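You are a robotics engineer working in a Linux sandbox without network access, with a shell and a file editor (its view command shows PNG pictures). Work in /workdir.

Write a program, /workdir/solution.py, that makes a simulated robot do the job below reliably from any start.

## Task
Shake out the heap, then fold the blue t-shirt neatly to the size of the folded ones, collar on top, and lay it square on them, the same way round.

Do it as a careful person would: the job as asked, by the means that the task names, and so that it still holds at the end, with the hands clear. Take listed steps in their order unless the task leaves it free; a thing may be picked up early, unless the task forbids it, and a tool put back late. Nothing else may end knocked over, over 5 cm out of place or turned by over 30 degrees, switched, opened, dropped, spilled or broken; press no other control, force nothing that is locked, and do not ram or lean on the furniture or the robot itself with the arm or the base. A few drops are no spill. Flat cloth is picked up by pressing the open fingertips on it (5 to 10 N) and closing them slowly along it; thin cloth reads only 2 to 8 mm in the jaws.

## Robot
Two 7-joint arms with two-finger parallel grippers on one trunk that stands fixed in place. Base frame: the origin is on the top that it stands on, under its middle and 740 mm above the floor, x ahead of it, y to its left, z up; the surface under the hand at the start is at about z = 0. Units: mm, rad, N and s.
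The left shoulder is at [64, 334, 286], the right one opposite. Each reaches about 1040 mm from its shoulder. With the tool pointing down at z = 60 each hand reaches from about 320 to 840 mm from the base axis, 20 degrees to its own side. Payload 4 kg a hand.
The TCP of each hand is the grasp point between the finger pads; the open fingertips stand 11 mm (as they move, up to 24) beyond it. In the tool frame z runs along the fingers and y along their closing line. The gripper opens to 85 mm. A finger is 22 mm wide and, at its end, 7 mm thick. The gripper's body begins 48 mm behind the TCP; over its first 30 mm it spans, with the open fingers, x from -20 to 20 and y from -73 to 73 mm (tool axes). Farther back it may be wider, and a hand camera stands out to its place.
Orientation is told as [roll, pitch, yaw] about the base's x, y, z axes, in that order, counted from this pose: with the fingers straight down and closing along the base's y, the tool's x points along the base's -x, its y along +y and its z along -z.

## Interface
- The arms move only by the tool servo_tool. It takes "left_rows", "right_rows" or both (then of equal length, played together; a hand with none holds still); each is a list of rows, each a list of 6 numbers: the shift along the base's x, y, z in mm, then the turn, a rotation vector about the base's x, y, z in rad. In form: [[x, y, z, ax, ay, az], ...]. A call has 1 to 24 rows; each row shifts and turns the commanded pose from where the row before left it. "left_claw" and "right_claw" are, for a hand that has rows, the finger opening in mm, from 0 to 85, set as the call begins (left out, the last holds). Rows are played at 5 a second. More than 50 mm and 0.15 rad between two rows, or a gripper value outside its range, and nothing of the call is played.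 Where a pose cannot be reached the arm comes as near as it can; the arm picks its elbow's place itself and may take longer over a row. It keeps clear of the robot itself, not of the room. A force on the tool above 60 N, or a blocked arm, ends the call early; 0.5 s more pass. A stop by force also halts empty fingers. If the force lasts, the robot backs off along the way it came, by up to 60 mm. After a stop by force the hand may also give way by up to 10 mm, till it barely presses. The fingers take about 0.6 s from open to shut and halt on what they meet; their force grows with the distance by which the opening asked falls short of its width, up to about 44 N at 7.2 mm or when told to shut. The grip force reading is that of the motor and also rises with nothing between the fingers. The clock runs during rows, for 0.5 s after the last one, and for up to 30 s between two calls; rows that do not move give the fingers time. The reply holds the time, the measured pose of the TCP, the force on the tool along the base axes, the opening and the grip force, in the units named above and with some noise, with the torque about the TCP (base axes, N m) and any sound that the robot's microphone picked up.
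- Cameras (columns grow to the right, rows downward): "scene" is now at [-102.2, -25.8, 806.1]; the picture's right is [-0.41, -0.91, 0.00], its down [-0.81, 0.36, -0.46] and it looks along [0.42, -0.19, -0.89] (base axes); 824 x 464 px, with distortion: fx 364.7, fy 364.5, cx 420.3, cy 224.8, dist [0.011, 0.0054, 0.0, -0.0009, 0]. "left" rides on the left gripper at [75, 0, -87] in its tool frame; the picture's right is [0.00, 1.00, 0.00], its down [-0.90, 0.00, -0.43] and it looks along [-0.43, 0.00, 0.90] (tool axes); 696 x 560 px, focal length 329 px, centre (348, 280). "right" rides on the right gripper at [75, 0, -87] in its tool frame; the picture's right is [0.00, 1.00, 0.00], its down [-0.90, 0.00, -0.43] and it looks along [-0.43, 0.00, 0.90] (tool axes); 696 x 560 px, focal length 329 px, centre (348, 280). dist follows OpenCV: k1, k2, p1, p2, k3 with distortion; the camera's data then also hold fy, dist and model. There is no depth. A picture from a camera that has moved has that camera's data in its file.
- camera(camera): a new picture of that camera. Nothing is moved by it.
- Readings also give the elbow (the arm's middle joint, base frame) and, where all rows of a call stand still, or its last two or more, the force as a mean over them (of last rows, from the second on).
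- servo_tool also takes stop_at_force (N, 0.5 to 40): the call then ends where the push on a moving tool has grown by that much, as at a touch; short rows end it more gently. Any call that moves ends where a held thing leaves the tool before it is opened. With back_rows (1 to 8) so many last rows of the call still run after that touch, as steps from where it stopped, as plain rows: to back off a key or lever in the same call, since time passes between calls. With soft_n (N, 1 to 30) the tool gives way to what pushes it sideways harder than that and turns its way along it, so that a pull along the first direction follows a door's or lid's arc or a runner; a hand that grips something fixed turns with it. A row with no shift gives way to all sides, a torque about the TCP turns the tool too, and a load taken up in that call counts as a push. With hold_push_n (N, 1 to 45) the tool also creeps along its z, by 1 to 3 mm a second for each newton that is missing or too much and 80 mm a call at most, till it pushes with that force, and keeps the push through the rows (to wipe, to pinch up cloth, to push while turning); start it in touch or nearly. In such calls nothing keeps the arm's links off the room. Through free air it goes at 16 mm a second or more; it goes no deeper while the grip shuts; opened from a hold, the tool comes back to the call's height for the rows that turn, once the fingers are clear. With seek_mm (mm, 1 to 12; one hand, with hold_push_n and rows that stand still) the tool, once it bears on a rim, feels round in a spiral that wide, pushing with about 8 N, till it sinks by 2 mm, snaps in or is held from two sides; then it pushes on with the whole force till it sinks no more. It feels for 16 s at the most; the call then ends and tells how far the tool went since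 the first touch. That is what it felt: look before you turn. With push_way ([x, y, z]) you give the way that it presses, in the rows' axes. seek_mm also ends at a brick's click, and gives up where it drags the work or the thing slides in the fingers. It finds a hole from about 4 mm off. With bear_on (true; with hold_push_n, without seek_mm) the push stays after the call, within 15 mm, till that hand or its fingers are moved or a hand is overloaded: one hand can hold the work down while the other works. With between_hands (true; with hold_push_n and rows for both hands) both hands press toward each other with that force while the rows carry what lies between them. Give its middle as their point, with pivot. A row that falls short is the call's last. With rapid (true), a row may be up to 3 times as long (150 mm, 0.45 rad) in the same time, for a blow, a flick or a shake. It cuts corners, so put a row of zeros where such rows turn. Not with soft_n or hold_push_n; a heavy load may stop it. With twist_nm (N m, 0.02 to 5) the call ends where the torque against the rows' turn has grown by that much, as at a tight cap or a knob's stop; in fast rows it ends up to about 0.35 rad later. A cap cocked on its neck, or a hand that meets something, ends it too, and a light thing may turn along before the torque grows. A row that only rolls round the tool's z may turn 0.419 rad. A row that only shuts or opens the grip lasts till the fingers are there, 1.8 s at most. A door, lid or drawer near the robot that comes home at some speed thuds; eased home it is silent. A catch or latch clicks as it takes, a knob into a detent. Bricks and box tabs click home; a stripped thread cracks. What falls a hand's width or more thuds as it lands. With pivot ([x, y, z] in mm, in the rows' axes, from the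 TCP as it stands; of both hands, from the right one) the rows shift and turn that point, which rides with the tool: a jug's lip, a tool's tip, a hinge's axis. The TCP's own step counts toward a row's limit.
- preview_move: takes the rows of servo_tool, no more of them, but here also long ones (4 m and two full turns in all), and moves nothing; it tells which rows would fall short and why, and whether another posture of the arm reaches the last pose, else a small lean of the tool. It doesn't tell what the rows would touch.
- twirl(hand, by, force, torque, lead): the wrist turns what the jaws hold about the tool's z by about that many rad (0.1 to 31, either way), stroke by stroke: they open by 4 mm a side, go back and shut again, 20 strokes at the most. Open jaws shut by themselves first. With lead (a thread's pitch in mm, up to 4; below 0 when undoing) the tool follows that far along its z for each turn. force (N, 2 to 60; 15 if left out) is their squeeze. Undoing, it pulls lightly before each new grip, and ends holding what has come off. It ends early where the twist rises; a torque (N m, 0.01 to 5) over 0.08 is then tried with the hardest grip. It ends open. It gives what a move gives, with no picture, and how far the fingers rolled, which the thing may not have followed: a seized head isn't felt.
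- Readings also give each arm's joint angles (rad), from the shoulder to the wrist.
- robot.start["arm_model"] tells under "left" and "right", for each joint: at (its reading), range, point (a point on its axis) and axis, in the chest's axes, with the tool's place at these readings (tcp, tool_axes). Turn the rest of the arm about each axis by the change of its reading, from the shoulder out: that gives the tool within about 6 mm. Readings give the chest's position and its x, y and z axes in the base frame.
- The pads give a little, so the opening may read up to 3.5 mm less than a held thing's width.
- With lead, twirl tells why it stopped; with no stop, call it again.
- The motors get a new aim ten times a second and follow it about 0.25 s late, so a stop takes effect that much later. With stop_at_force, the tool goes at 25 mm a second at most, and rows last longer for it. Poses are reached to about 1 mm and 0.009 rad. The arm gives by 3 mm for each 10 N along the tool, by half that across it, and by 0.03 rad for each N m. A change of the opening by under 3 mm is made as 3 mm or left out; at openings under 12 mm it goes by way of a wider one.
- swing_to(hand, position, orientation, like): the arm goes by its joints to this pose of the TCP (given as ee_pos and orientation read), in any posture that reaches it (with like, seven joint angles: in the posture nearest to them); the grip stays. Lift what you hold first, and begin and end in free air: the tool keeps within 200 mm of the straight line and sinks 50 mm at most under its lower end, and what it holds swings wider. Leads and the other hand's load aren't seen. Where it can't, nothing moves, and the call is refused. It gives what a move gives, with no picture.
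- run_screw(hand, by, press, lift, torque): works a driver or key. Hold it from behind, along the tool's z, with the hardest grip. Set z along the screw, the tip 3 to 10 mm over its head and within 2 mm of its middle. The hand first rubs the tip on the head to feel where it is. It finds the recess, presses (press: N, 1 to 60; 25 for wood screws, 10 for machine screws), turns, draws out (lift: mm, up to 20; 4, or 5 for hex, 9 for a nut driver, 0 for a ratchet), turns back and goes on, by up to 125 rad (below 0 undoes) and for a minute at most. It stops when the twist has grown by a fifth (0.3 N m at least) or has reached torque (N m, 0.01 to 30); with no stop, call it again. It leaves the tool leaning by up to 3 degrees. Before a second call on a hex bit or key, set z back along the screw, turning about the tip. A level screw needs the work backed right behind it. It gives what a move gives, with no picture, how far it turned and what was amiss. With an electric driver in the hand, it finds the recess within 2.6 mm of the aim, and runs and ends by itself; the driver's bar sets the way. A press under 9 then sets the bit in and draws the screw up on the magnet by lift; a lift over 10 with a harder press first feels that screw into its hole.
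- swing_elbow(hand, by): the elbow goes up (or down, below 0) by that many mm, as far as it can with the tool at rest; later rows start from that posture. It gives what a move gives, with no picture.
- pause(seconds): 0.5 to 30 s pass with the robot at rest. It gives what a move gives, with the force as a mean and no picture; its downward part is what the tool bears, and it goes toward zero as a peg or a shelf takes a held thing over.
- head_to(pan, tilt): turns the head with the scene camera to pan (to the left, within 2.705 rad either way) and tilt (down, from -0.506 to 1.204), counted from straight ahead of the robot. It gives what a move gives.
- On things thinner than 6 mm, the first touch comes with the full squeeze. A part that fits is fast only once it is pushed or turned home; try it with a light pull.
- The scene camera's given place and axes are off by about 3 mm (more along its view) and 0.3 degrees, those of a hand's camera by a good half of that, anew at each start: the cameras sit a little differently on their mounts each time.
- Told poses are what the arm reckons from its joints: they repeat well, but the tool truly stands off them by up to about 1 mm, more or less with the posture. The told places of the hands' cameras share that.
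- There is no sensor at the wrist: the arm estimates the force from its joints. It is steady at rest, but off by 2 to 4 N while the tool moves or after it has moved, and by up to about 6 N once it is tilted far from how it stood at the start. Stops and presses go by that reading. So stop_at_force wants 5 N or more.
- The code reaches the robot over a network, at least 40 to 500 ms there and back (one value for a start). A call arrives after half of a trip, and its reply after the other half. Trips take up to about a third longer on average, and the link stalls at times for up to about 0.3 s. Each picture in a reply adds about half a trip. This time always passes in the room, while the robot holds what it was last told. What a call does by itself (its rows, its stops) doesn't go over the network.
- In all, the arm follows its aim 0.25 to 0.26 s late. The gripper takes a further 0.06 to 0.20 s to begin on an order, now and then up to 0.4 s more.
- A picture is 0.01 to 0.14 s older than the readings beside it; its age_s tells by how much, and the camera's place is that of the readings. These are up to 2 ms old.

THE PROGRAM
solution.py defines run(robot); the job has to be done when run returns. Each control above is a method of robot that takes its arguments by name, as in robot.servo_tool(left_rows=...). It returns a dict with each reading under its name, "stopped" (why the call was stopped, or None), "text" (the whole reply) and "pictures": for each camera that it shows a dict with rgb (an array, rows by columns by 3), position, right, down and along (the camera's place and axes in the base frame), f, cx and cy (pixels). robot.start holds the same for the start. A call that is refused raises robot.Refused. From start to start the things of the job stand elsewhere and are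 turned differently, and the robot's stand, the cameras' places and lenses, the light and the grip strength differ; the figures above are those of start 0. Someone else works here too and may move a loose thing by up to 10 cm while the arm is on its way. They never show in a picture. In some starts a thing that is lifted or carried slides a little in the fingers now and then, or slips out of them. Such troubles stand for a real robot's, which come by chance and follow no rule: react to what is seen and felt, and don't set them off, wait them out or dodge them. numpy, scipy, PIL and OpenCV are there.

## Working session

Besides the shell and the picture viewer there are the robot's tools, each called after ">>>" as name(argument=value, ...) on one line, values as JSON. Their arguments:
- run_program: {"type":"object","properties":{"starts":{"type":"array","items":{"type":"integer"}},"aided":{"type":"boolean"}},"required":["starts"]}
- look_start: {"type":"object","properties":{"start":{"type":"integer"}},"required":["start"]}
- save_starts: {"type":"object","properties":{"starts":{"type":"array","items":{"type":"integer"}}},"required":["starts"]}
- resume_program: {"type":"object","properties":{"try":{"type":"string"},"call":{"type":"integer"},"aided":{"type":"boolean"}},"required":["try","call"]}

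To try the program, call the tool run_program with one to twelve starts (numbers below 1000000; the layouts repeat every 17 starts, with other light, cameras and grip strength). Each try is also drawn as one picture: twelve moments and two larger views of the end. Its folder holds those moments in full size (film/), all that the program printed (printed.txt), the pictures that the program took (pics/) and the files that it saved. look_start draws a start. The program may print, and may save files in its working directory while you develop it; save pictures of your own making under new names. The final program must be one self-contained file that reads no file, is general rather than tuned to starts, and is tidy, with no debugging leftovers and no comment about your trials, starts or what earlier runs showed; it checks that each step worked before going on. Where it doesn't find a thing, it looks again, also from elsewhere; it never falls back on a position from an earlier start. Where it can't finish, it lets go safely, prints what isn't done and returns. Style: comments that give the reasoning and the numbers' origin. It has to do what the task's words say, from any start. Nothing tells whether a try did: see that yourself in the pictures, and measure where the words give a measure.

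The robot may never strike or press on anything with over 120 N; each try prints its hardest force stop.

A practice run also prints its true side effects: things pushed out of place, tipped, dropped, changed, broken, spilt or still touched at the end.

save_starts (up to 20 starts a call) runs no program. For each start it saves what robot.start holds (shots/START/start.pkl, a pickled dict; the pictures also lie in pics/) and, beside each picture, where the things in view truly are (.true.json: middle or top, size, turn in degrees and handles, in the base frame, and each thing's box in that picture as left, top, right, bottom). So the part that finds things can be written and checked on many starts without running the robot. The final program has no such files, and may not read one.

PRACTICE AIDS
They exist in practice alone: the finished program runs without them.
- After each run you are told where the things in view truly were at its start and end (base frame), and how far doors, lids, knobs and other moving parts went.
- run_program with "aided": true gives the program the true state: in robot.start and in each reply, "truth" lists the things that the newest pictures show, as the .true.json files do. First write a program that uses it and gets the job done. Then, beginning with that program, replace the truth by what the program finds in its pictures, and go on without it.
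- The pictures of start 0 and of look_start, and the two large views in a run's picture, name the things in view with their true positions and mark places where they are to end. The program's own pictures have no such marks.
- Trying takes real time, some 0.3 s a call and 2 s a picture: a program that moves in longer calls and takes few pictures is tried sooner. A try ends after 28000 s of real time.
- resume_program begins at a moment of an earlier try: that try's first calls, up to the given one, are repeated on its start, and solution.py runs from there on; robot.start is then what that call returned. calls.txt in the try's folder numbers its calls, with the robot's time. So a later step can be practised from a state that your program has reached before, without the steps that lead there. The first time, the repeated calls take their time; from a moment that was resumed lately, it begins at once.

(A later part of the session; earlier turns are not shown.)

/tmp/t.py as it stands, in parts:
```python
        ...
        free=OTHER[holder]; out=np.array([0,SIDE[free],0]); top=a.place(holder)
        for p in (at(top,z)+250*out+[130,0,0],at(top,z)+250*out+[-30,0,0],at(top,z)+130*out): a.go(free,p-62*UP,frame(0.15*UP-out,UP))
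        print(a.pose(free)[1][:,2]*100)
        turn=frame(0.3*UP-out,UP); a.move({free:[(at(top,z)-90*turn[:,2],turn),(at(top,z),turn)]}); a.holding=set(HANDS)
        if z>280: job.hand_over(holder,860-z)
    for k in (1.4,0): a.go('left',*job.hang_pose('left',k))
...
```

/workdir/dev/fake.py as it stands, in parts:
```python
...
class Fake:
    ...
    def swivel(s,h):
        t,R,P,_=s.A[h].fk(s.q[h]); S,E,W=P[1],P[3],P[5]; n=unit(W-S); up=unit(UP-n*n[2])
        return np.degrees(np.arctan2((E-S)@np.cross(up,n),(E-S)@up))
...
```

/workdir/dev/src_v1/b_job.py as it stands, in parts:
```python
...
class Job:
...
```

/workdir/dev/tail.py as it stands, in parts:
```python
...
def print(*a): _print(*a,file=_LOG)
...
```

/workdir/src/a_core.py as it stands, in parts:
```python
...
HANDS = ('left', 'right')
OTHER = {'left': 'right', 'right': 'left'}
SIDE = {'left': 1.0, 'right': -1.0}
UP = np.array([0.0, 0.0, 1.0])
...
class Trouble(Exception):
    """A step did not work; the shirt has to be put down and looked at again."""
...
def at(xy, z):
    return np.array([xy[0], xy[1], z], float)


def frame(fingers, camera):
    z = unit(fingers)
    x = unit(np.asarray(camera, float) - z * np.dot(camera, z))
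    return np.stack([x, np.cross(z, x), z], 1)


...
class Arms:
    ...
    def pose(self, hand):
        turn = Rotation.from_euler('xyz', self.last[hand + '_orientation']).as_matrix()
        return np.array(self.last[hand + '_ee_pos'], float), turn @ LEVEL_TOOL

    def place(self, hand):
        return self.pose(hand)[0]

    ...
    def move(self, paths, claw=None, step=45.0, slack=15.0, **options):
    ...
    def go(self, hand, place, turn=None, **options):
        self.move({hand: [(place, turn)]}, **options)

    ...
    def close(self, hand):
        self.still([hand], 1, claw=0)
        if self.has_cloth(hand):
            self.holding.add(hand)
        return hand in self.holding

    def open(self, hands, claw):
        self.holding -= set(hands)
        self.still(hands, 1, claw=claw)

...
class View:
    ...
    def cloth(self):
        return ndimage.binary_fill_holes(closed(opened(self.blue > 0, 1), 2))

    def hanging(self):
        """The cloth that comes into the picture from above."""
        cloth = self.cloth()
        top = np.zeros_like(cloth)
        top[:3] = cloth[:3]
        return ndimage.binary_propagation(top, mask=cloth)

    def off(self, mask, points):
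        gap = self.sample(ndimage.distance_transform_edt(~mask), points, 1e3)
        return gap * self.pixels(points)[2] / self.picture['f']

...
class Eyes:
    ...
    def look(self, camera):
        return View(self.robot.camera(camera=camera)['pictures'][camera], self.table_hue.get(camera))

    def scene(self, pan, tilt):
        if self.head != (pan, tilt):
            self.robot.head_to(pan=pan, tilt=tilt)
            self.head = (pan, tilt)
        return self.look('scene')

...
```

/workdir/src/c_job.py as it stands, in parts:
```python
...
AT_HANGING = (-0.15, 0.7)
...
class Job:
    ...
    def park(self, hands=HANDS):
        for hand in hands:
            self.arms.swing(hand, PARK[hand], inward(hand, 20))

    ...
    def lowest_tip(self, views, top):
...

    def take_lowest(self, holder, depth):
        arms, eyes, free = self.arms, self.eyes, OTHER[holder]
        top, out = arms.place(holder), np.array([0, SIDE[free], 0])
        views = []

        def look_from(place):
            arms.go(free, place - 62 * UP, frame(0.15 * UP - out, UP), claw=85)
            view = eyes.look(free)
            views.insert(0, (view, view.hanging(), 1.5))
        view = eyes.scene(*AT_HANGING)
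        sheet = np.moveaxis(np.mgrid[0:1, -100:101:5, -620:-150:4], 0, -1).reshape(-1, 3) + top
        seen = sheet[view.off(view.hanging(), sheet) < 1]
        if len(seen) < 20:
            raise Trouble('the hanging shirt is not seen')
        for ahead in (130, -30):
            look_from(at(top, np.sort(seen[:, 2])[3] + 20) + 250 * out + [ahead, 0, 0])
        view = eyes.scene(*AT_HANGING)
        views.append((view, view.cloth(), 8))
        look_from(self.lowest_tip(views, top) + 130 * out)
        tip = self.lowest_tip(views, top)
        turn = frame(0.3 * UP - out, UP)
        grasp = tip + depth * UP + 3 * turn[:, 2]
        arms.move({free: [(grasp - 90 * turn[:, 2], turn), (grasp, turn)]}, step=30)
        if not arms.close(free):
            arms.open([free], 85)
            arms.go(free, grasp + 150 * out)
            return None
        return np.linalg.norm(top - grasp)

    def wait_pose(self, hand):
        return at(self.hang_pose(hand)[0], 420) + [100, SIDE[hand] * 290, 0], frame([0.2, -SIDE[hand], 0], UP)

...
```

```bash
cd /workdir; time python3 /tmp/t.py 2>&1 | head -80; cat dev/kin.py; cat dev/load.py
```

```text
---- 552
[ 5.1 99.  13.5]
   l 5 [530. 210. 238.] fingers [  0. -99.  15.] q [-0.2  1.1  0.2  1.6 -1.4  2.   2.8] sw -11 gap 571 LIMIT [6] e 0.00
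   l 4 [370. 210. 238.] fingers [  0. -99.  15.] q [-0.7  1.  -0.2  2.1 -1.   1.6  3.1] sw 10 gap 654 LIMIT [6 7] e 0.00
   l 3 [400.  90. 238.] fingers [  0. -99.  15.] q [-0.6  1.1 -0.5  2.1 -1.2  1.2  3.1] sw 30 gap 598 LIMIT [7] e 0.00
[  0.  -98.9  14.8]
   l 4 [400. -40. 300.] fingers [  0. -96.  29.] q [-0.6  1.8 -1.5  2.1 -1.2  0.2  3.1] sw 97 gap 495 LIMIT [7] e 0.01
   l 9 [400.  78. 620.] fingers [ 19. -96. -19.] q [-0.7  1.1 -2.5  1.7 -2.2 -1.   3. ] sw 123 gap 407 LIMIT [7] e 0.00
[ 0.  98.9 14.8]
   r 4 [400. -40. 280.] fingers [ 0. 96. 29.] q [-0.7  1.4 -0.9  2.2 -1.3  0.9  3.1] sw -57 gap 557 LIMIT [7] e 0.00
   l 8 [400. -40. 860.] fingers [  9. -98. -17.] q [ 0.2  0.7 -2.9  0.6 -1.5 -1.6  3.1] sw 164 gap 505 LIMIT [7] e 0.20
   l 13 [420.  76. 500.] fingers [ -0. -82. -57.] q [-0.1  1.4 -3.   1.5 -1.7 -2.   3. ] sw 169 gap 472 LIMIT [7] e 0.00
   l 19 [467.  76.  80.] fingers [  0. -57. -82.] q [-0.4  1.9 -2.1  1.9 -1.5 -1.6  3.1] sw 126 gap 462 LIMIT [6 7] e 0.24
   l 1 [467.  76.  80.] fingers [  0. -57. -82.] q [-0.4  1.9 -2.1  1.9 -1.5 -1.6  3.1] sw 126 gap 540 LIMIT [7] e 0.00
   l 4 [467.  76. 210.] fingers [  0. -57. -82.] q [-0.4  1.6 -2.3  1.8 -1.7 -1.6  3. ] sw 125 gap 559 LIMIT [7] e 0.00
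[ -2.7 -15.4 -98.8] -100.00000519758986
[  5.4 -14.7 -98.8] -70.00007737488609
printed 0
   r 24 [ 487. -419.   92.] fingers [ 14.  19. -97.] q [-0.8  0.7 -0.6  1.9  0.2  0.6  1.7] sw -22 gap 142 LIMIT [6] e 0.00
laid [481.3  33. ] 11.246301995615623 room -146.51080421553138 collar 0.8072289156626506 near [  0.  -2.  -9. -16. -25. -42. -61. -85. -95. -88. -83. -81. -80. -59. -43.]
[(array([172., -85.,  28.]), array([  0. , -15.7, -98.8]), np.float64(-89.99922924850881)), (array([ 271.9, -416. ,   28. ]), array([  0. ,  40.7, -91.4]), np.float64(89.94727057719261))]
---- 500
[ 7.8 98.6 14.8]
   l 6 [480. 250. 420.] fingers [ 20. -98.   0.] q [-0.2  0.5  0.5  1.9 -1.4  2.   2.5] sw -14 gap 391 LIMIT [6] e 0.00
   l 5 [510. 210. 238.] fingers [  0. -99.  15.] q [-0.2  1.1  0.3  1.7 -1.4  2.   2.8] sw -12 gap 560 LIMIT [6] e 0.00
   l 4 [350. 210. 238.] fingers [  0. -99.  15.] q [-0.8  1.  -0.3  2.2 -0.9  1.5  3.1] sw 14 gap 646 LIMIT [6 7] e 0.00
   l 3 [380.  90. 238.] fingers [  0. -99.  15.] q [-0.7  1.2 -0.7  2.2 -1.2  1.1  3.1] sw 39 gap 586 LIMIT [7] e 0.00
[  0.  -98.9  14.8]
   l 4 [380. -40. 300.] fingers [  0. -96.  29.] q [-0.6  2.  -1.6  2.2 -1.2  0.1  3.1] sw 108 gap 479 LIMIT [7] e 0.00
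   r 4 [ 348. -370.  607.] fingers [ 69.  51. -52.] q [-1.6 -0.2 -0.3  1.6 -1.1  2.   1.8] sw 10 gap 488 LIMIT [6] e 0.00
[ 0.1 98.9 14.8]
   r 4 [380. -40. 280.] fingers [ 0. 96. 29.] q [-0.8  1.5 -1.1  2.2 -1.2  0.7  3.1] sw -68 gap 546 LIMIT [7] e 0.00
   l 8 [380. -40. 860.] fingers [  3. -98. -18.] q [ 0.2  0.7 -3.   0.6 -1.5 -1.6  3.1] sw 168 gap 496 LIMIT [7] e 0.21
   l 11 [420. 200. 500.] fingers [ -0. -82. -57.] q [-0.3  1.4 -3.   1.5 -2.  -2.   3.1] sw 174 gap 472 LIMIT [3 6 7] e 0.02
   l 8 [420. 199. 502.] fingers [ -0. -82. -57.] q [-0.3  1.4 -3.   1.5 -2.  -2.   3.1] sw 174 gap 609 LIMIT [3 6 7] e 0.00
   l 16 [415. 199.  82.] fingers [ -0. -58. -81.] q [-0.5  2.2 -2.6  2.1 -1.6 -2.   3.1] sw 154 gap 538 LIMIT [2 3 6 7] e 0.27
   l 1 [416. 192.  87.] fingers [  0. -60. -80.] q [-0.5  2.2 -2.6  2.1 -1.6 -2.   3.1] sw 154 gap 538 LIMIT [2 6 7] e 0.00
   l 4 [416. 192. 217.] fingers [  0. -60. -80.] q [-0.4  1.8 -2.7  2.  -1.9 -2.   2.8] sw 152 gap 558 LIMIT [6 7] e 0.00
[ -2.7 -15.4 -98.8] -100.00000519758986
[  5.4 -14.7 -98.8] -70.00007737488609
printed 0
   r 24 [ 467. -337.   69.] fingers [ 15.  18. -97.] q [-0.5  0.6 -0.5  2.1  0.2  0.4  1.6] sw -17 gap 243 LIMIT [6] e 0.01
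the collar is not seen
[(array([120.,  -1.,  28.]), array([  0. , -15.6, -98.8]), np.float64(-89.99961600399834)), (array([ 220. , -332.1,   28. ]), array([-18.2,  68.3, -70.7]), np.float64(104.94174209774319))]
---- 508
[ 4.5 99.1 12.2]
   l 6 [488. 250. 420.] fingers [ 20. -98.   0.] q [-0.2  0.6  0.5  1.9 -1.4  2.   2.5] sw -14 gap 391 LIMIT [6] e 0.00
   l 5 [518. 210. 238.] fingers [  0. -99.  15.] q [-0.2  1.1  0.3  1.7 -1.4  2.   2.8] sw -12 gap 561 LIMIT [6] e 0.00
   l 4 [358. 210. 238.] fingers [  0. -99.  15.] q [-0.7  1.  -0.2  2.1 -1.   1.5  3.1] sw 13 gap 649 LIMIT [6 7] e 0.00
   l 3 [388.  90. 238.] fingers [  0. -99.  15.] q [-0.7  1.2 -0.6  2.2 -1.2  1.1  3.1] sw 36 gap 591 LIMIT [7] e 0.00
[  0.  -98.9  14.8]
   l 4 [388. -40. 300.] fingers [  0. -96.  29.] q [-0.6  1.9 -1.5  2.2 -1.2  0.1  3.1] sw 104 gap 485 LIMIT [7] e 0.00
   l 9 [388.  78. 620.] fingers [ 19. -96. -19.] q [-0.7  1.2 -2.6  1.7 -2.1 -1.   3. ] sw 126 gap 407 LIMIT [7] e 0.00
   r 4 [ 358. -371.  608.] fingers [ 70.  57. -44.] q [-1.7 -0.2 -0.3  1.6 -1.2  2.   1.8] sw 9 gap 500 LIMIT [6] e 0.00
[ 0.  98.9 14.8]
   r 4 [388. -40. 280.] fingers [ 0. 96. 29.] q [-0.7  1.5 -1.   2.2 -1.2  0.8  3.1] sw -64 gap 550 LIMIT [7] e 0.00
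   l 8 [388. -40. 860.] fingers [  7. -98. -19.] q [ 0.2  0.7 -2.9  0.6 -1.5 -1.6  3.1] sw 165 gap 501 LIMIT [7] e 0.20
   l 12 [420. 136. 500.] fingers [ -0. -82. -57.] q [-0.2  1.4 -3.   1.5 -1.8 -2.   3. ] sw 173 gap 472 LIMIT [3 6] e 0.00
   l 8 [420. 136. 500.] fingers [ -0. -82. -57.] q [-0.2  1.4 -3.   1.5 -1.8 -2.   3. ] sw 173 gap 604 LIMIT [3 6] e 0.00
   l 16 [423. 136.  80.] fingers [ -0. -57. -82.] q [-0.4  2.1 -2.5  2.1 -1.5 -2.   3.1] sw 148 gap 513 LIMIT [3 6 7] e 0.20
   l 1 [423. 136.  80.] fingers [  0. -57. -82.] q [-0.4  2.1 -2.5  2.1 -1.5 -2.   3.1] sw 148 gap 540 LIMIT [7] e 0.00
   l 4 [423. 136. 210.] fingers [  0. -57. -82.] q [-0.3  1.8 -2.6  2.  -1.8 -2.   2.9] sw 147 gap 559 LIMIT [7] e 0.00
[ -2.7 -15.4 -98.8] -100.00000519758986
[  5.4 -14.7 -98.8] -70.00007737488609
printed 0
   r 24 [ 446. -353.   98.] fingers [ 14.  20. -97.] q [-0.7  0.5 -0.6  2.1  0.2  0.5  1.6] sw -18 gap 220 LIMIT [6] e 0.01
the collar is not seen
[(array([128., -19.,  28.]), array([  0. , -15.7, -98.8]), np.float64(-89.99974521955305)), (array([ 227.9, -350. ,   28. ]), array([-16.3,  60.8, -77.7]), np.float64(104.92731335575444))]
import numpy as np, pickle
from scipy.spatial.transform import Rotation as Rot
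R0=np.diag([-1.,1.,-1.])
def rpy(r=0,p=0,y=0): return Rot.from_euler('xyz',[r,p,y]).as_matrix()@R0
def rod(a,t):
    K=np.array([[0,-a[2],a[1]],[a[2],0,-a[0]],[-a[1],a[0],0]])
    return np.eye(3)+np.sin(t)*K+(1-np.cos(t))*K@K
class Arm:
    def __init__(s,start,h):
        m=start['arm_model'][h]; c=np.array(start['chest position'])
        s.at=np.array(m['at']); s.rng=np.array(m['range']); s.P=np.array(m['point'])+c
        s.A=np.array(m['axis']); s.A/=np.linalg.norm(s.A,axis=1)[:,None]
        s.tcp=np.array(m['tcp'])+c; s.R=np.array(m['tool_axes']).T
    def fk(s,q):
        R=np.eye(3); t=np.zeros(3); P=[];A=[]
        for i in range(7):
            P.append(R@s.P[i]+t); A.append(R@s.A[i])
            r=rod(s.A[i],q[i]-s.at[i]); t=t+R@(s.P[i]-r@s.P[i]); R=R@r
        return R@s.tcp+t,R@s.R,np.array(P),np.array(A)
def unit(v): v=np.array(v,float); return v/np.linalg.norm(v)
def frame(z,x):
    z=unit(z); x=np.array(x,float); x=unit(x-z*(x@z)); return np.stack([x,np.cross(z,x),z],1)
def ik(a,p,R,q,it=60):
    q=np.array(q,float)
    for _ in range(it):
        t,r,P,A=a.fk(q)
        e=np.r_[(p-t)/300,Rot.from_matrix(R@r.T).as_rotvec()]
        if np.linalg.norm(e)<1e-4: break
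        J=np.vstack([np.cross(A,t-P).T/300,A.T])
        d=J.T@np.linalg.solve(J@J.T+1e-3*np.eye(6),e)
        d*=min(1,0.3/np.abs(d).max())
        q=np.clip(q+d,a.rng[:,0],a.rng[:,1])
    return q,np.linalg.norm(e)
def sols(a,p,R,n=60,seed=0):
    rg=np.random.default_rng(seed); out=[]
    for _ in range(n):
        q,e=ik(a,np.array(p,float),R,rg.uniform(a.rng[:,0],a.rng[:,1])*0.8)
        if e<1e-3: out.append((q,a.fk(q)[2][3]))
    return out
import sys,pickle,glob,zlib,cv2,numpy as np
sys.path.insert(0,'/workdir/dev')
exec(''.join(open(f).read() for f in sorted(glob.glob('/workdir/src/*.py'))),globals())
def pic(f): return pickle.load(open(glob.glob(f)[0],'rb'))
class _R: start=pickle.load(open('/workdir/shots/0/start.pkl','rb'))
real	0m3.224s
user	0m3.335s
sys	0m0.088s
```

```bash
cd /workdir; ls runs; grep -n "take_lowest" -A14 dev/src_v1/c_job.py | head -90
```

```text
002_start9
003_start0
004_start0
004_start1
004_start12
004_start5
005_start0
006_start0
007_start0
008_start0
009_start0
010_start0
011_start0
012_start0
012_start1
012_start10
012_start12
012_start3
012_start5
013_start0
014_start0
015_start0
016_start0
017_start0
018_start0
019_start0
019_start1
019_start12
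019_start3
019_start5
019_start6
020_start6
021_start12grep: dev/src_v1/c_job.py: No such file or directory
```

```bash
cd /workdir; ls dev/src_v1; cat > /tmp/t2.py <<'E'
exec(open('/workdir/dev/fake.py').read())
for hand in HANDS:
  out=np.array([0,SIDE[hand],0])
  for z in (260,320,450):
    for pitch in (-0.1,0.1,0.3):
      line=[]
      for fwd in (0,0.3,0.6,1.0):
        job=Job(Fake()); job.robot.verbose=False; job.far=552; job.park(); a=job.arms
        import io,contextlib
        with contextlib.redirect_stdout(io.StringIO()):
            a.go(hand,*job.wait_pose(hand))
            turn=frame([fwd,-SIDE[hand],pitch],UP); p=np.array([400,-40,z])
            a.move({hand:[(p-200*turn[:,2]-60*UP,turn),(p-90*turn[:,2],turn),(p,turn)]},slack=1e3)
        q=job.robot.q[hand]
        line.append('%4.1f %4.1f %4.1f sw%4.0f'%(q[3],q[5],q[6],job.robot.swivel(hand)))
      print(hand,z,'%4.1f'%pitch,' | '.join(line))
E
python3 /tmp/t2.py
```

```text
a_core.py
b_job.py
left 260 -0.1  2.2  0.8  3.0 sw  39 |  2.4  1.4  3.1 sw   2 |  2.4  1.8  3.1 sw -13 |  2.5  0.8  1.6 sw -72
left 260  0.1  2.2  0.2  3.1 sw  90 |  2.3 -0.4  2.6 sw 123 |  2.3 -0.4  2.8 sw 124 |  2.5 -0.8  3.1 sw-132
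left 260  0.3  2.1  0.3  3.1 sw  93 |  2.3 -0.3  2.6 sw 122 |  2.3 -0.3  2.6 sw 121 |  2.5 -0.8  3.1 sw-130
left 320 -0.1  2.2  0.9  2.8 sw  33 |  2.3  0.9  3.1 sw  28 |  2.3  0.8  3.0 sw  27 |  2.3  1.0  1.9 sw -47
left 320  0.1  2.2  0.9  3.0 sw  42 |  2.4  1.7  3.1 sw   0 |  2.3 -0.4  2.7 sw 130 |  2.5  0.7  1.8 sw -71
left 320  0.3  2.2  0.2  3.1 sw 100 |  2.3 -0.4  2.7 sw 129 |  2.3 -0.5  2.8 sw 129 |  2.5 -1.0  3.1 sw-147
left 450 -0.1  2.0  1.0  2.3 sw  22 |  2.2  0.9  2.5 sw  15 |  2.3  1.5  2.0 sw -48 |  2.4  1.8  1.3 sw-115
left 450  0.1  2.1  1.1  2.6 sw  30 |  2.3  1.1  2.9 sw  25 |  2.3  0.9  2.8 sw  16 |  2.3  1.9  1.3 sw-110
left 450  0.3  2.1  1.1  2.9 sw  39 |  2.3  1.4  3.1 sw  19 |  2.3  1.4  3.1 sw  19 |  2.2  1.5  3.1 sw  94
right 260 -0.1  2.2  0.9  2.9 sw -38 |  2.3  0.9  3.1 sw -34 |  2.3  1.0  3.1 sw -31 |  2.3 -0.0  2.6 sw -90
right 260  0.1  2.2  0.9  3.0 sw -46 |  2.3  1.2  3.1 sw -29 |  2.3  1.2  3.1 sw -32 |  2.3 -0.1  2.7 sw-108
right 260  0.3  2.1  0.9  3.1 sw -60 |  2.3 -0.0  3.1 sw-113 |  2.3 -0.0  3.0 sw-109 |  2.3 -0.0  2.8 sw-105
right 320 -0.1  2.2  1.0  2.7 sw -32 |  2.3  0.9  2.9 sw -31 |  2.3  0.8  2.6 sw -20 |  2.3  0.9  1.9 sw  26
right 320  0.1  2.2  1.0  2.9 sw -41 |  2.3  1.1  3.1 sw -34 |  2.3  1.1  3.1 sw -32 |  2.3 -0.1  2.9 sw -99
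right 320  0.3  2.2  1.0  3.0 sw -50 |  2.3  1.2  3.1 sw -42 |  2.3 -0.0  3.1 sw-107 |  2.3 -0.1  2.8 sw-114
right 450 -0.1  2.0  1.2  2.3 sw -21 |  2.3  1.1  2.4 sw -11 |  2.3  1.7  2.1 sw  42 |  2.3  1.9  1.5 sw 107
right 450  0.1  2.1  1.2  2.5 sw -28 |  2.3  1.2  2.7 sw -23 |  2.3  1.1  2.5 sw -11 |  2.3  2.0  1.5 sw 101
right 450  0.3  2.2  1.2  2.7 sw -38 |  2.3  1.2  3.0 sw -36 |  2.3  1.2  3.0 sw -34 |  2.3  1.8  1.6 sw  87
```

```bash
cd /workdir; grep -n "def take_lowest" -A42 dev/src_v1/b_job.py; cat > /tmp/t2.py <<'E'
exec(open('/workdir/dev/fake.py').read())
import io,contextlib
for hand in HANDS:
  out=np.array([0,SIDE[hand],0])
  for x in (380,450):
   for z in (260,320):
    for pitch in (-0.3,-0.1,0.1):
      line=[]
      for fwd in (-0.4,-0.2,0,0.2):
        job=Job(Fake()); job.robot.verbose=False; job.far=552; job.park(); a=job.arms
        with contextlib.redirect_stdout(io.StringIO()):
            a.go(hand,*job.wait_pose(hand))
            turn=frame([fwd,-SIDE[hand],pitch],UP); p=np.array([x,-40,z])
            a.move({hand:[(p-200*turn[:,2]-60*UP,turn),(p-90*turn[:,2],turn),(p,turn)]},slack=1e3)
        q=job.robot.q[hand]
        line.append('%4.1f %4.1f %4.1f sw%4.0f'%(q[3],q[5],q[6],job.robot.swivel(hand)))
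      print(hand,x,z,'%4.1f'%pitch,' | '.join(line))
print(a.links,a.shoulder)
E
python3 /tmp/t2.py
```

```text
136:    def take_lowest(self, holder):
137-        arms, eyes, free = self.arms, self.eyes, OTHER[holder]
138-        top = arms.place(holder)
139-        turn = frame([0, -SIDE[free], -0.1], UP)
140-        way = turn[:, 2]
141-        view = eyes.scene(*AT_HANGING)
142-        sheet = np.moveaxis(np.mgrid[0:1, -100:101:5, -600:-150:4], 0, -1).reshape(-1, 3) + top
143-        seen = sheet[view.off_cloth(sheet) < 1]
144-        if len(seen) < 20:
145-            raise Trouble('the hanging shirt is not seen')
146-        guess = at(top, np.clip(np.sort(seen[:, 2])[3] + 20, 300, 520))
147-        views = []
148-        for ahead in (130, -30):
149-            arms.go(free, guess - 240 * way + [ahead, 0, -25], turn, claw=85)
150-            views.append((eyes.look(free), 2))
151-        views.append((eyes.scene(*AT_HANGING), 10))
152-        tip = self.lowest_tip(views, top)
153-        arms.go(free, tip - 130 * way - 20 * UP)
154-        views.insert(0, (eyes.look(free), 2))
155-        tip = self.lowest_tip(views, top)
156-        grasp = tip + 17 * UP + 4 * way
157-        arms.move({free: [(grasp - 90 * way, None), (grasp, None)]}, step=30)
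158-        if not arms.close(free):
159-            arms.open([free], 85)
160-            arms.go(free, grasp - 150 * way)
161-            return None
162-        return top[2] - tip[2]
163-
164-    def hand_over(self, old, length):
165-        arms, new = self.arms, OTHER[old]
166-        top, turn = self.hang_pose(new)
167-        span = max(0.7 * length, 200)
168-        level = at(top, 620) + [0, SIDE[new] * 0.3 * span, 0]
169-        aside = level + [0, SIDE[old] * span, -40]
170-        arms.move({new: [(level, frame([0.2, -SIDE[new], -0.2], UP))],
171-                   old: [(aside, frame([0.4, -SIDE[old], -0.5], UP))]})
172-        arms.open([old], 85)
173-        arms.go(old, aside - 70 * arms.pose(old)[1][:, 2], slack=60)
174-        wait = at(top, 420) + [100, SIDE[old] * 270, 0]
175-        arms.move({new: [(top, turn)], old: [(wait, frame([0, -SIDE[old], -0.1], UP))]}, slack=30)
176-
177-    def shake_out(self, holder, clean):
178-        """Hand over hand to the lowest tip, until two opposite tips are held. clean counts the single tips so far."""
left 380 260 -0.3  1.9  1.0  2.3 sw  32 |  2.0  0.8  2.5 sw  32 |  2.2  0.7  2.8 sw  32 |  2.3  0.8  3.1 sw  27
left 380 260 -0.1  1.9  1.0  2.5 sw  37 |  2.1  0.9  2.7 sw  38 |  2.2  0.9  3.1 sw  32 |  2.4  1.4  3.1 sw   7
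left 380 260  0.1  1.8  1.1  2.6 sw  43 |  2.0  0.9  2.9 sw  46 |  2.2 -0.1  3.1 sw 103 |  2.3 -0.4  2.9 sw 124
left 380 320 -0.3  1.8  1.1  2.2 sw  30 |  2.0  0.9  2.3 sw  28 |  2.2  0.8  2.5 sw  26 |  2.3  0.7  2.8 sw  23
left 380 320 -0.1  1.8  1.1  2.4 sw  35 |  2.0  1.0  2.6 sw  34 |  2.2  0.9  2.9 sw  33 |  2.3  0.9  3.0 sw  31
left 380 320  0.1  1.9  1.1  2.5 sw  40 |  2.0  1.0  2.8 sw  41 |  2.3  1.1  3.1 sw  32 |  2.4  1.6  3.1 sw   6
left 450 260 -0.3  1.6  1.1  2.2 sw  32 |  1.8  0.9  2.3 sw  31 |  2.0  0.7  2.6 sw  32 |  2.2  0.7  3.0 sw  30
left 450 260 -0.1  1.6  1.2  2.3 sw  36 |  1.8  1.0  2.5 sw  37 |  2.0  0.8  2.8 sw  38 |  2.2  1.2  3.1 sw  14
left 450 260  0.1  1.6  1.2  2.4 sw  41 |  1.8  1.0  2.7 sw  43 |  2.0  0.9  3.0 sw  46 |  2.2 -0.4  2.9 sw 124
left 450 320 -0.3  1.6  1.2  2.1 sw  31 |  1.8  1.0  2.2 sw  29 |  2.0  0.8  2.4 sw  28 |  2.1  0.7  2.7 sw  26
left 450 320 -0.1  1.6  1.2  2.2 sw  35 |  1.8  1.0  2.4 sw  34 |  2.0  0.9  2.6 sw  34 |  2.2  0.8  3.0 sw  32
left 450 320  0.1  1.6  1.2  2.4 sw  40 |  1.8  1.1  2.6 sw  40 |  2.0  0.9  2.9 sw  42 |  2.2  1.4  3.1 sw  13
right 380 260 -0.3  1.9  1.1  2.4 sw -32 |  2.1  0.9  2.5 sw -31 |  2.2  0.8  2.7 sw -31 |  2.3  0.8  2.8 sw -30
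right 380 260 -0.1  1.9  1.1  2.5 sw -36 |  2.1  1.0  2.6 sw -37 |  2.3  0.8  2.9 sw -38 |  2.3  0.8  3.0 sw -38
right 380 260  0.1  1.9  1.2  2.6 sw -41 |  2.1  1.0  2.8 sw -43 |  2.2  0.8  3.1 sw -51 |  2.3  0.1  3.1 sw -90
right 380 320 -0.3  1.8  1.2  2.2 sw -29 |  2.0  1.1  2.3 sw -27 |  2.2  0.9  2.5 sw -24 |  2.3  0.9  2.6 sw -22
right 380 320 -0.1  1.9  1.2  2.4 sw -34 |  2.1  1.1  2.5 sw -33 |  2.2  1.0  2.7 sw -32 |  2.3  0.9  2.9 sw -31
right 380 320  0.1  1.9  1.3  2.5 sw -39 |  2.1  1.1  2.7 sw -40 |  2.3  1.0  2.9 sw -41 |  2.3  1.0  3.1 sw -42
right 450 260 -0.3  1.6  1.2  2.2 sw -32 |  1.8  1.0  2.3 sw -31 |  2.0  0.8  2.5 sw -31 |  2.2  0.7  2.8 sw -31
right 450 260 -0.1  1.6  1.3  2.3 sw -36 |  1.8  1.1  2.5 sw -36 |  2.0  0.9  2.7 sw -37 |  2.2  0.8  3.1 sw -38
right 450 260  0.1  1.6  1.3  2.4 sw -40 |  1.8  1.1  2.6 sw -42 |  2.0  1.0  2.8 sw -44 |  2.2  0.6  3.1 sw -61
right 450 320 -0.3  1.6  1.3  2.1 sw -31 |  1.8  1.1  2.2 sw -29 |  2.0  0.9  2.3 sw -27 |  2.2  0.8  2.5 sw -25
right 450 320 -0.1  1.6  1.3  2.2 sw -34 |  1.8  1.1  2.4 sw -33 |  2.0  1.0  2.6 sw -33 |  2.2  0.9  2.8 sw -32
right 450 320  0.1  1.6  1.4  2.3 sw -39 |  1.8  1.2  2.5 sw -39 |  2.0  1.0  2.7 sw -40 |  2.2  1.0  3.1 sw -38
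[420.8 314.4 309.5] {'left': array([ 64. , 333.7, 285.8]), 'right': array([  60. , -335.4,  285.8])}
```

```bash
cd /workdir; python3 - <<'E'
import re
s=open('src/c_job.py').read()
old=s[s.index("    def take_lowest(self"):s.index("    def wait_pose(self")]
new='''    def take_lowest(self, holder, depth):
        arms, eyes, free = self.arms, self.eyes, OTHER[holder]
        top, turn = arms.place(holder), frame([-0.3, -SIDE[free], 0.12], UP)
        way, views = turn[:, 2], []

        def look_from(place):
            arms.go(free, place - 62 * UP, turn, claw=85)
            view = eyes.look(free)
            views.insert(0, (view, view.hanging(), 1.5))
        view = eyes.scene(*AT_HANGING)
        sheet = np.moveaxis(np.mgrid[0:1, -100:101:5, -620:-150:4], 0, -1).reshape(-1, 3) + top
        seen = sheet[view.off(view.hanging(), sheet) < 1]
        if len(seen) < 20:
            raise Trouble('the hanging shirt is not seen')
        for ahead in (120, -30):
            look_from(at(top, np.sort(seen[:, 2])[3] + 20) + [ahead, 210 * SIDE[free], 0])
        view = eyes.scene(*AT_HANGING)
        views.append((view, view.cloth(), 8))
        look_from(self.lowest_tip(views, top) - 130 * at(way, 0))
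        grasp = self.lowest_tip(views, top) + depth * UP + 3 * way
        arms.move({free: [(grasp - 90 * way, turn), (grasp, turn)]}, step=30)
        if not arms.close(free):
            arms.open([free], 85)
            arms.go(free, grasp - 150 * way)
            return None
        return np.linalg.norm(top - grasp)

'''
s=s.replace(old,new)
open('src/c_job.py','w').write(s)
t=open('/tmp/t.py').read()
t=t[:t.index("        for p in (at(top,z)+250")]+'''        turn=frame([-0.3,-SIDE[free],0.12],UP); way=turn[:,2]
        for p in (at(top,z)+210*out+[120,0,0],at(top,z)+210*out+[-30,0,0],at(top,z)-130*at(way,0)):
            a.go(free,p-62*UP,turn); print(free,a.pose(free)[1][:,2]*100,job.robot.q[free])
        a.move({free:[(at(top,z)-90*turn[:,2],turn),(at(top,z),turn)]}); a.holding=set(HANDS)
'''+t[t.index("        if z>280"):]
open('/tmp/t.py','w').write(t)
E
python3 /tmp/t.py
```

```text
---- 552
right [ 8.7 99.6  0.7] [-0.9  0.7 -0.7  1.5 -1.1  1.6  2. ]
right [ 20.3  96.3 -17.5] [-1.4  0.2 -0.8  1.9 -1.1  1.8  2.1]
right [-6.4 99.7  5.1] [-0.9  0.6 -0.9  1.8 -1.1  1.5  2.1]
   l 5 [520. 170. 238.] fingers [-27. -96.   6.] q [-0.1  1.1  0.2  1.4 -1.3  2.   2.6] sw -8 gap 569 LIMIT [6] e 0.00
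left [-27.4 -96.    6.4] [-0.1  1.1  0.2  1.4 -1.3  2.   2.6]
   l 4 [370. 170. 238.] fingers [-29. -95.  11.] q [-0.2  1.   0.2  1.9 -1.   1.9  3.1] sw -8 gap 622 LIMIT [6 7] e 0.00
left [-28.5 -95.2  11.4] [-0.2  1.   0.2  1.9 -1.   1.9  3.1]
left [-28.5 -95.2  11.4] [-0.   1.   0.1  1.8 -1.3  1.9  2.8]
right [-13.8  98.8   7.3] [-0.7  1.2 -0.6  1.4 -0.8  1.6  2.4]
right [-28.5  95.2  11.4] [-0.9  1.2 -0.6  1.8 -0.6  1.6  2.6]
right [-28.5  95.2  11.4] [-0.7  1.2 -0.6  1.7 -0.8  1.5  2.5]
[ -2.7 -15.4 -98.8] -100.00000519758986
[  5.4 -14.7 -98.8] -70.00007737488609
printed 0
laid [481.3  33. ] 11.246301995615623 room -146.51080421553138 collar 0.8072289156626506 near [  0.  -2.  -9. -16. -25. -42. -61. -85. -95. -88. -83. -81. -80. -59. -43.]
[(array([172., -85.,  28.]), array([  0. , -15.7, -98.8]), np.float64(-89.99922924850881)), (array([ 271.9, -416. ,   28. ]), array([  0. ,  40.7, -91.4]), np.float64(89.99798346124587))]
---- 500
right [11.2 99.4 -0. ] [-1.   0.6 -0.7  1.6 -1.1  1.6  2. ]
right [ 24.7  94.8 -20. ] [-1.5  0.1 -0.7  2.  -1.1  1.9  2.2]
right [-8.8 99.6 -0.5] [-1.   0.5 -0.9  1.8 -1.1  1.6  2.1]
   l 6 [480. 250. 420.] fingers [ 20. -98.   0.] q [-0.2  0.5  0.5  1.9 -1.4  2.   2.5] sw -14 gap 391 LIMIT [6] e 0.00
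   l 5 [500. 170. 238.] fingers [-28. -96.   9.] q [-0.2  1.1  0.2  1.5 -1.2  2.   2.7] sw -8 gap 560 LIMIT [6] e 0.00
left [-28.  -95.6   8.9] [-0.2  1.1  0.2  1.5 -1.2  2.   2.7]
   l 4 [350. 170. 238.] fingers [-29. -95.  11.] q [-0.3  1.   0.1  2.  -1.   1.8  3.1] sw -3 gap 623 LIMIT [6 7] e 0.00
left [-28.5 -95.2  11.4] [-0.3  1.   0.1  2.  -1.   1.8  3.1]
left [-28.5 -95.2  11.4] [-0.1  1.  -0.   1.8 -1.2  1.8  2.9]
   r 4 [ 348. -370.  607.] fingers [ 69.  51. -52.] q [-1.6 -0.2 -0.3  1.6 -1.1  2.   1.8] sw 9 gap 489 LIMIT [6] e 0.00
right [-17.7  98.3   4.8] [-0.7  1.2 -0.6  1.5 -0.7  1.6  2.4]
right [-28.5  95.2  11.4] [-0.9  1.2 -0.6  1.8 -0.6  1.5  2.6]
right [-28.5  95.2  11.4] [-0.7  1.2 -0.6  1.7 -0.8  1.4  2.6]
[ -2.7 -15.4 -98.8] -100.00000519758986
[  5.4 -14.7 -98.8] -70.00007737488609
printed 0
   r 24 [ 467. -337.   69.] fingers [ 15.  18. -97.] q [-0.5  0.6 -0.5  2.1  0.2  0.4  1.6] sw -17 gap 244 LIMIT [6] e 0.00
the collar is not seen
[(array([120.,  -1.,  28.]), array([  0. , -15.6, -98.8]), np.float64(-89.99961600399834)), (array([ 219.9, -332. ,   28. ]), array([-18.3,  68.3, -70.7]), np.float64(104.99880035669686))]
---- 508
right [ 8.7 99.6  0.7] [-1.   0.6 -0.7  1.6 -1.1  1.6  2. ]
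right [ 22.5  95.6 -18.7] [-1.4  0.1 -0.7  2.  -1.1  1.8  2.2]
right [-8.8 99.6 -0.5] [-0.9  0.5 -0.9  1.8 -1.1  1.6  2.1]
   l 6 [488. 250. 420.] fingers [ 20. -98.   0.] q [-0.2  0.6  0.5  1.9 -1.4  2.   2.5] sw -14 gap 391 LIMIT [6] e 0.00
   l 5 [508. 170. 238.] fingers [-23. -97.  11.] q [-0.2  1.1  0.2  1.5 -1.3  2.   2.7] sw -8 gap 561 LIMIT [6] e 0.00
left [-23.5 -96.5  11.4] [-0.2  1.1  0.2  1.5 -1.3  2.   2.7]
   l 4 [358. 170. 238.] fingers [-29. -95.  11.] q [-0.3  1.   0.1  2.  -1.   1.9  3.1] sw -5 gap 624 LIMIT [6 7] e 0.00
left [-28.5 -95.2  11.4] [-0.3  1.   0.1  2.  -1.   1.9  3.1]
left [-28.5 -95.2  11.4] [-0.1  1.   0.   1.8 -1.2  1.8  2.9]
   r 4 [ 358. -371.  608.] fingers [ 70.  57. -44.] q [-1.6 -0.2 -0.3  1.6 -1.2  2.   1.8] sw 7 gap 506 LIMIT [6] e 0.00
right [-17.7  98.3   4.8] [-0.7  1.2 -0.6  1.4 -0.8  1.6  2.4]
right [-28.5  95.2  11.4] [-0.9  1.2 -0.5  1.8 -0.6  1.6  2.6]
right [-28.5  95.2  11.4] [-0.7  1.2 -0.6  1.7 -0.8  1.4  2.6]
[ -2.7 -15.4 -98.8] -100.00000519758986
[  5.4 -14.7 -98.8] -70.00007737488609
printed 0
   r 24 [ 446. -353.   98.] fingers [ 14.  20. -97.] q [-0.7  0.5 -0.6  2.1  0.2  0.5  1.6] sw -18 gap 220 LIMIT [6] e 0.00
the collar is not seen
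[(array([128., -19.,  28.]), array([  0. , -15.7, -98.8]), np.float64(-89.99974521955305)), (array([ 227.9, -350. ,   28. ]), array([-16.3,  60.8, -77.7]), np.float64(104.99768027444738))]
```

```bash
cd /workdir; python3 - <<'E'
import json,glob
for s in range(17):
    f=glob.glob(f'shots/{s}/pics/*scene*.true.json')[0]
    d=json.load(open(f))
    if s==0: print(json.dumps(d)[:1500])
    items=d if isinstance(d,list) else d.get('things',d)
    for t in items:
        if 'folded' in t['name']: print(s,{k:v for k,v in t.items() if k not in('name','box')})
E
```

```text
{"time_s": 0.0, "things": [{"name": "blue t-shirt", "centre": [231.0, -206.0, 36.0], "corners": [[341.0, -209.0, 2.0], [203.0, -99.0, 8.0], [142.0, -247.0, 10.0], [273.0, -320.0, 5.0]], "top_z": 127.0, "own_corners": [[226.0, -132.0, 1.0], [256.0, -178.0, 2.0], [241.0, -306.0, 1.0], [162.0, -161.0, 5.0]], "lies_open": 0.17, "neck": [223.0, -239.0, 52.0], "box": [393, 196, 473, 269]}, {"name": "white bead", "centre": [245.0, -540.0, 23.0], "size": [15.0, 13.0, 14.0], "yaw": 90.0, "tilt": 0, "foot_top_z": [16.0, 30.0], "box": [544, 177, 550, 184]}, {"name": "red bead", "centre": [245.0, -600.0, 23.0], "size": [15.0, 13.0, 14.0], "yaw": 90.0, "tilt": 0, "foot_top_z": [16.0, 30.0], "box": [564, 170, 570, 177]}, {"name": "lure propeller", "centre": [183.0, -570.0, 26.0], "size": [54.0, 12.0, 12.0], "yaw": 90.0, "tilt": 0, "foot_top_z": [20.0, 32.0]}, {"name": "lure parts board", "centre": [150.0, -570.0, 14.0], "size": [125.0, 250.0, 28.0], "yaw": 90.0, "tilt": 0, "foot_top_z": [0.0, 28.0], "box": [529, 163, 630, 262]}, {"name": "striped lure body", "centre": [57.0, -540.0, 36.0], "size": [26.0, 26.0, 48.0], "yaw": 90.0, "tilt": 0, "foot_top_z": [12.0, 60.0], "box": [587, 231, 604, 246]}]}
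1 {'centre': [348.0, 193.0, 31.0], 'size': [215.0, 244.0, 21.0], 'yaw': 99.0, 'tilt': 0, 'foot_top_z': [21.0, 41.0]}
1 {'centre': [337.0, 181.0, 10.0], 'size': [215.0, 244.0, 21.0], 'yaw': 97.0, 'tilt': 0, 'foot_top_z': [-2.0, 22.0]}
4 {'centre': [329.0, 254.0, 31.0], 'size': [215.0, 244.0, 21.0], 'yaw': 85.0, 'tilt': 0, 'foot_top_z': [21.0, 41.0]}
5 {'centre': [376.0, 249.0, 31.0], 'size': [215.0, 244.0, 21.0], 'yaw': 101.0, 'tilt': 0, 'foot_top_z': [21.0, 41.0]}
5 {'centre': [365.0, 237.0, 10.0], 'size': [215.0, 244.0, 21.0], 'yaw': 99.0, 'tilt': 0, 'foot_top_z': [-2.0, 22.0]}
9 {'centre': [332.0, 232.0, 31.0], 'size': [215.0, 244.0, 21.0], 'yaw': 83.0, 'tilt': 0, 'foot_top_z': [21.0, 41.0]}
9 {'centre': [322.0, 235.0, 10.0], 'size': [215.0, 244.0, 21.0], 'yaw': 80.0, 'tilt': 0, 'foot_top_z': [-2.0, 22.0]}
16 {'centre': [329.0, 203.0, 31.0], 'size': [215.0, 244.0, 21.0], 'yaw': 81.0, 'tilt': 0, 'foot_top_z': [21.0, 41.0]}
16 {'centre': [319.0, 208.0, 10.0], 'size': [215.0, 244.0, 21.0], 'yaw': 79.0, 'tilt': 0, 'foot_top_z': [-2.0, 22.0]}
```

```bash
cd /workdir; ls shots/3/pics shots/7/pics; ls runs/019_start3 | head -50; ls runs/019_start3/film
```

```text
shots/3/pics:
000_left.json
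000_left.png
000_left.true.json
000_right.json
000_right.png
000_right.true.json
000_scene.json
000_scene.png
000_scene.true.json

shots/7/pics:
000_left.json
000_left.png
000_left.true.json
000_right.json
000_right.png
000_right.true.json
000_scene.json
000_scene.png
000_scene.true.json
calls.txt
film
film.png
log.txt
p004_scene.pkl
p005_left.pkl
p006_right.pkl
p007_scene.pkl
p015_scene.pkl
p017_right.pkl
p019_right.pkl
p020_scene.pkl
p022_right.pkl
p030_scene.pkl
p032_left.pkl
p034_left.pkl
p035_scene.pkl
p037_left.pkl
p045_scene.pkl
p047_right.pkl
p049_right.pkl
p050_scene.pkl
p052_right.pkl
p058_scene.pkl
p060_right.pkl
p062_right.pkl
p063_scene.pkl
p065_right.pkl
p071_scene.pkl
p073_right.pkl
p075_right.pkl
p076_scene.pkl
p078_right.pkl
p084_scene.pkl
p086_right.pkl
p088_right.pkl
p089_scene.pkl
p091_right.pkl
p097_scene.pkl
p099_right.pkl
p101_right.pkl
p102_scene.pkl
p104_right.pkl
p110_scene.pkl
p112_right.pkl
p114_right.pkl
p115_scene.pkl
p117_right.pkl
pics
printed.txt
00_0s.png
01_21s.png
02_44s.png
03_64s.png
04_78s.png
05_90s.png
06_110s.png
07_128s.png
08_144s.png
09_165s.png
10_192s.png
11_212s.png
```

```bash
cd /workdir; ls runs | tr '\n' ' '; ls runs/002_start3 runs/001_start* | head -40; grep -h "^table" runs/019*/log.txt | cut -c1-300
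```

```text
002_start9 003_start0 004_start0 004_start1 004_start12 004_start5 005_start0 006_start0 007_start0 008_start0 009_start0 010_start0 011_start0 012_start0 012_start1 012_start10 012_start12 012_start3 012_start5 013_start0 014_start0 015_start0 016_start0 017_start0 018_start0 019_start0 019_start1 019_start12 019_start3 019_start5 019_start6 020_start6 021_start12 table 558.0 -428.0 fill [0.9 0.8] [(array([377.8, 309.1]), array([257.4, 222. ]), np.float64(0.15660187822468627)), (array([ 237.3, -207.3]), array([179.3, 186.7]), np.float64(0.9994587907602733))]
table 558.0 -428.0 fill [0.9 0.7] [(array([348.8, 195.4]), array([254.8, 217.5]), np.float64(0.14189706781824563)), (array([ 239.9, -216.6]), array([156.4, 222.9]), np.float64(0.6871241902221618))]
table 556.0 -434.0 fill [0.9 0.8] [(array([347., 236.]), array([220., 250.]), np.float64(1.5707963267948966)), (array([ 253.5, -217. ]), array([177.3, 228.7]), np.float64(0.8921338648832708))]
table 500.0 -388.0 fill [0.9 0.7] [(array([270., 374.]), array([220., 252.]), np.float64(1.5707963267948966)), (array([ 183.3, -180. ]), array([160.7, 224.5]), np.float64(0.6777082512930505))]
table 562.0 -428.0 fill [0.9 0.8] [(array([378.5, 252.8]), array([253.4, 223.7]), np.float64(0.1418970511734888)), (array([ 254.3, -196.4]), array([162.5, 244.1]), np.float64(0.6358384321089882))]
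table 552.0 -434.0 fill [0.9 0.7] [(array([309.5, 185.5]), array([225.2, 246. ]), np.float64(1.2490457207486465)), (array([ 230.6, -225.8]), array([158.8, 223.3]), np.float64(0.6805212817734738))]ls: cannot access 'runs/002_start3': No such file or directory
ls: cannot access 'runs/001_start*': No such file or directory
```

View /workdir/runs/019_start3/film.png

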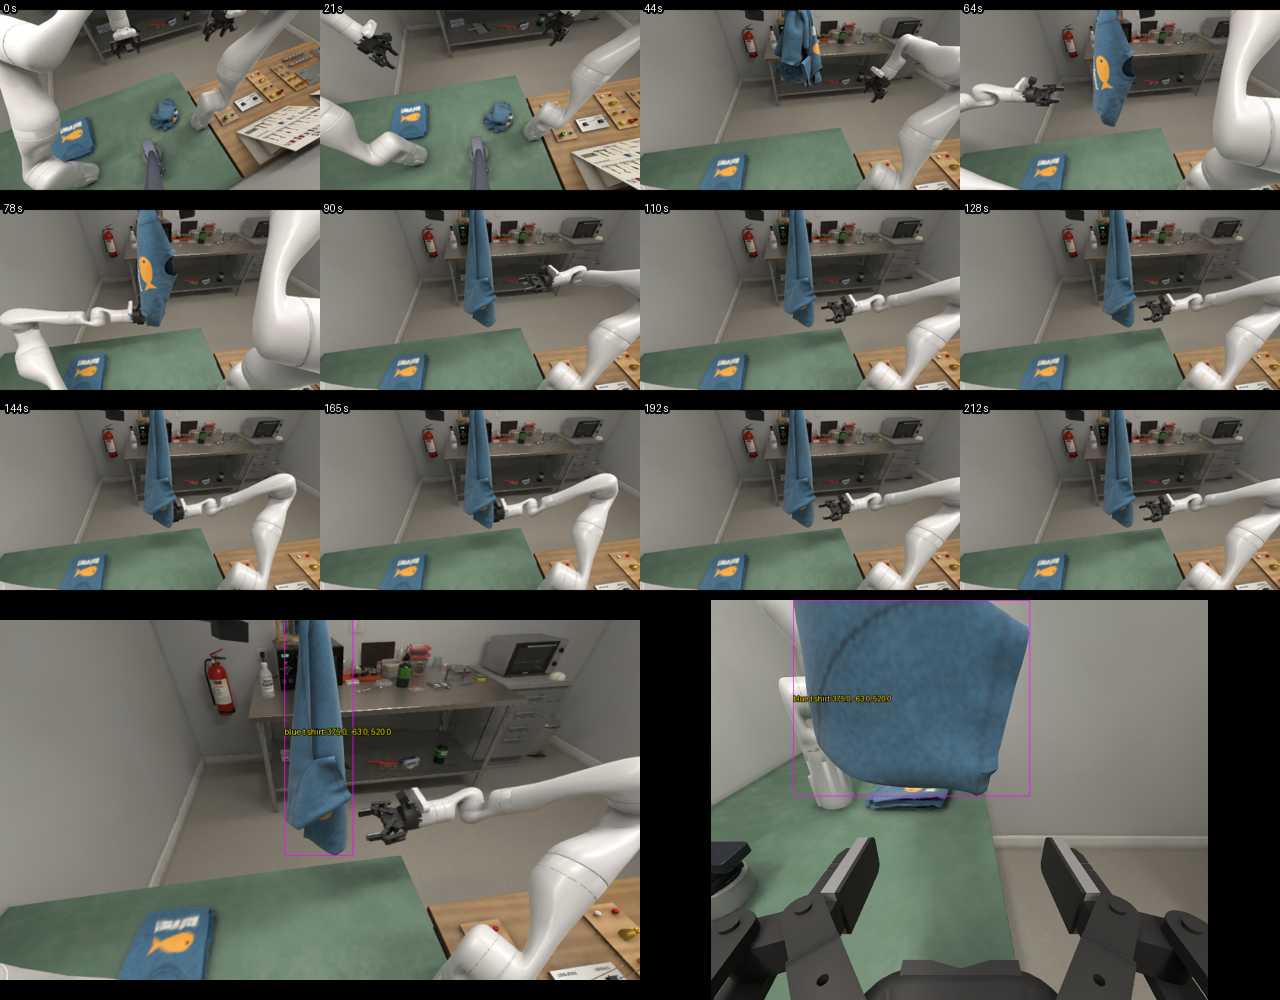

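```bash
cd /workdir; cat dev/show.py dev/top.py; python3 dev/show.py /tmp/a.png 3 0.6 runs/019_start{0,1,3,5,6,12}/p005_left.pkl; BOX=100,540,40,520 Z=41 python3 dev/top.py /tmp/b.png 3 1.1 runs/019_start{0,1,3,5,6,12}/p004_scene.pkl
```

```text
import sys,glob,pickle,cv2,numpy as np
# usage: show.py out cols scale files...
def sheet(ims,cols,out):
    h=max(i.shape[0] for i in ims); w=max(i.shape[1] for i in ims)
    rows=(len(ims)+cols-1)//cols; S=np.zeros((rows*h,cols*w,3),np.uint8)
    for k,i in enumerate(ims): S[k//cols*h:k//cols*h+i.shape[0],k%cols*w:k%cols*w+i.shape[1]]=i
    cv2.imwrite(out,S)
if __name__=='__main__':
    out,cols,sc=sys.argv[1],int(sys.argv[2]),float(sys.argv[3]); ims=[]
    for f in sys.argv[4:]:
        if f.endswith('pkl'):
            p=pickle.load(open(f,'rb')); im=p['rgb'][:,:,::-1].copy(); t=p.get('tag','')
        else: im=cv2.imread(f); t=''
        im=cv2.resize(im,None,fx=sc,fy=sc,interpolation=cv2.INTER_AREA if sc<1 else cv2.INTER_CUBIC)
        cv2.putText(im,f.replace('runs/','').replace('.pkl','').replace('start','s')+' '+str(t),(3,12),0,0.42,(0,255,255),1); ims.append(im)
    sheet(ims,cols,out)
import sys,pickle,cv2,numpy as np
sys.path.insert(0,'/workdir/dev')
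from geo import *
from show import sheet
# top.py out cols scale files  (ortho views of the work area); env BOX
import os
x0,x1,y0,y1=map(float,os.environ.get('BOX','50,620,-480,200').split(','))
z=float(os.environ.get('Z',2))
out,cols,s=sys.argv[1],int(sys.argv[2]),float(sys.argv[3]); ims=[]
for f in sys.argv[4:]:
    p=pickle.load(open(f,'rb')); im=ortho(p,x0,x1,y0,y1,s,z)
    im=np.clip(im.astype(float)*float(os.environ.get('GAIN',1.4)),0,255).astype(np.uint8)
    im=grid(im,int(x0),int(x1),int(y0),int(y1),s)[:,:,::-1].copy()
    t=p.get('truth')
    if t:
        for k,c in enumerate(t['own_corners']+[t['neck']]):
            q=(int((y1-c[1])/s),int((x1-c[0])/s)); cv2.circle(im,q,2,(255,0,255),-1); cv2.putText(im,'0123N'[k],(q[0]+3,q[1]),0,0.4,(255,0,255),1)
    cv2.putText(im,f.replace('runs/','').replace('.pkl','').replace('start','s')+' '+str(t['lies_open'] if t else ''),(3,im.shape[0]-5),0,0.42,(0,255,255),1); ims.append(im)
sheet(ims,cols,out)
```

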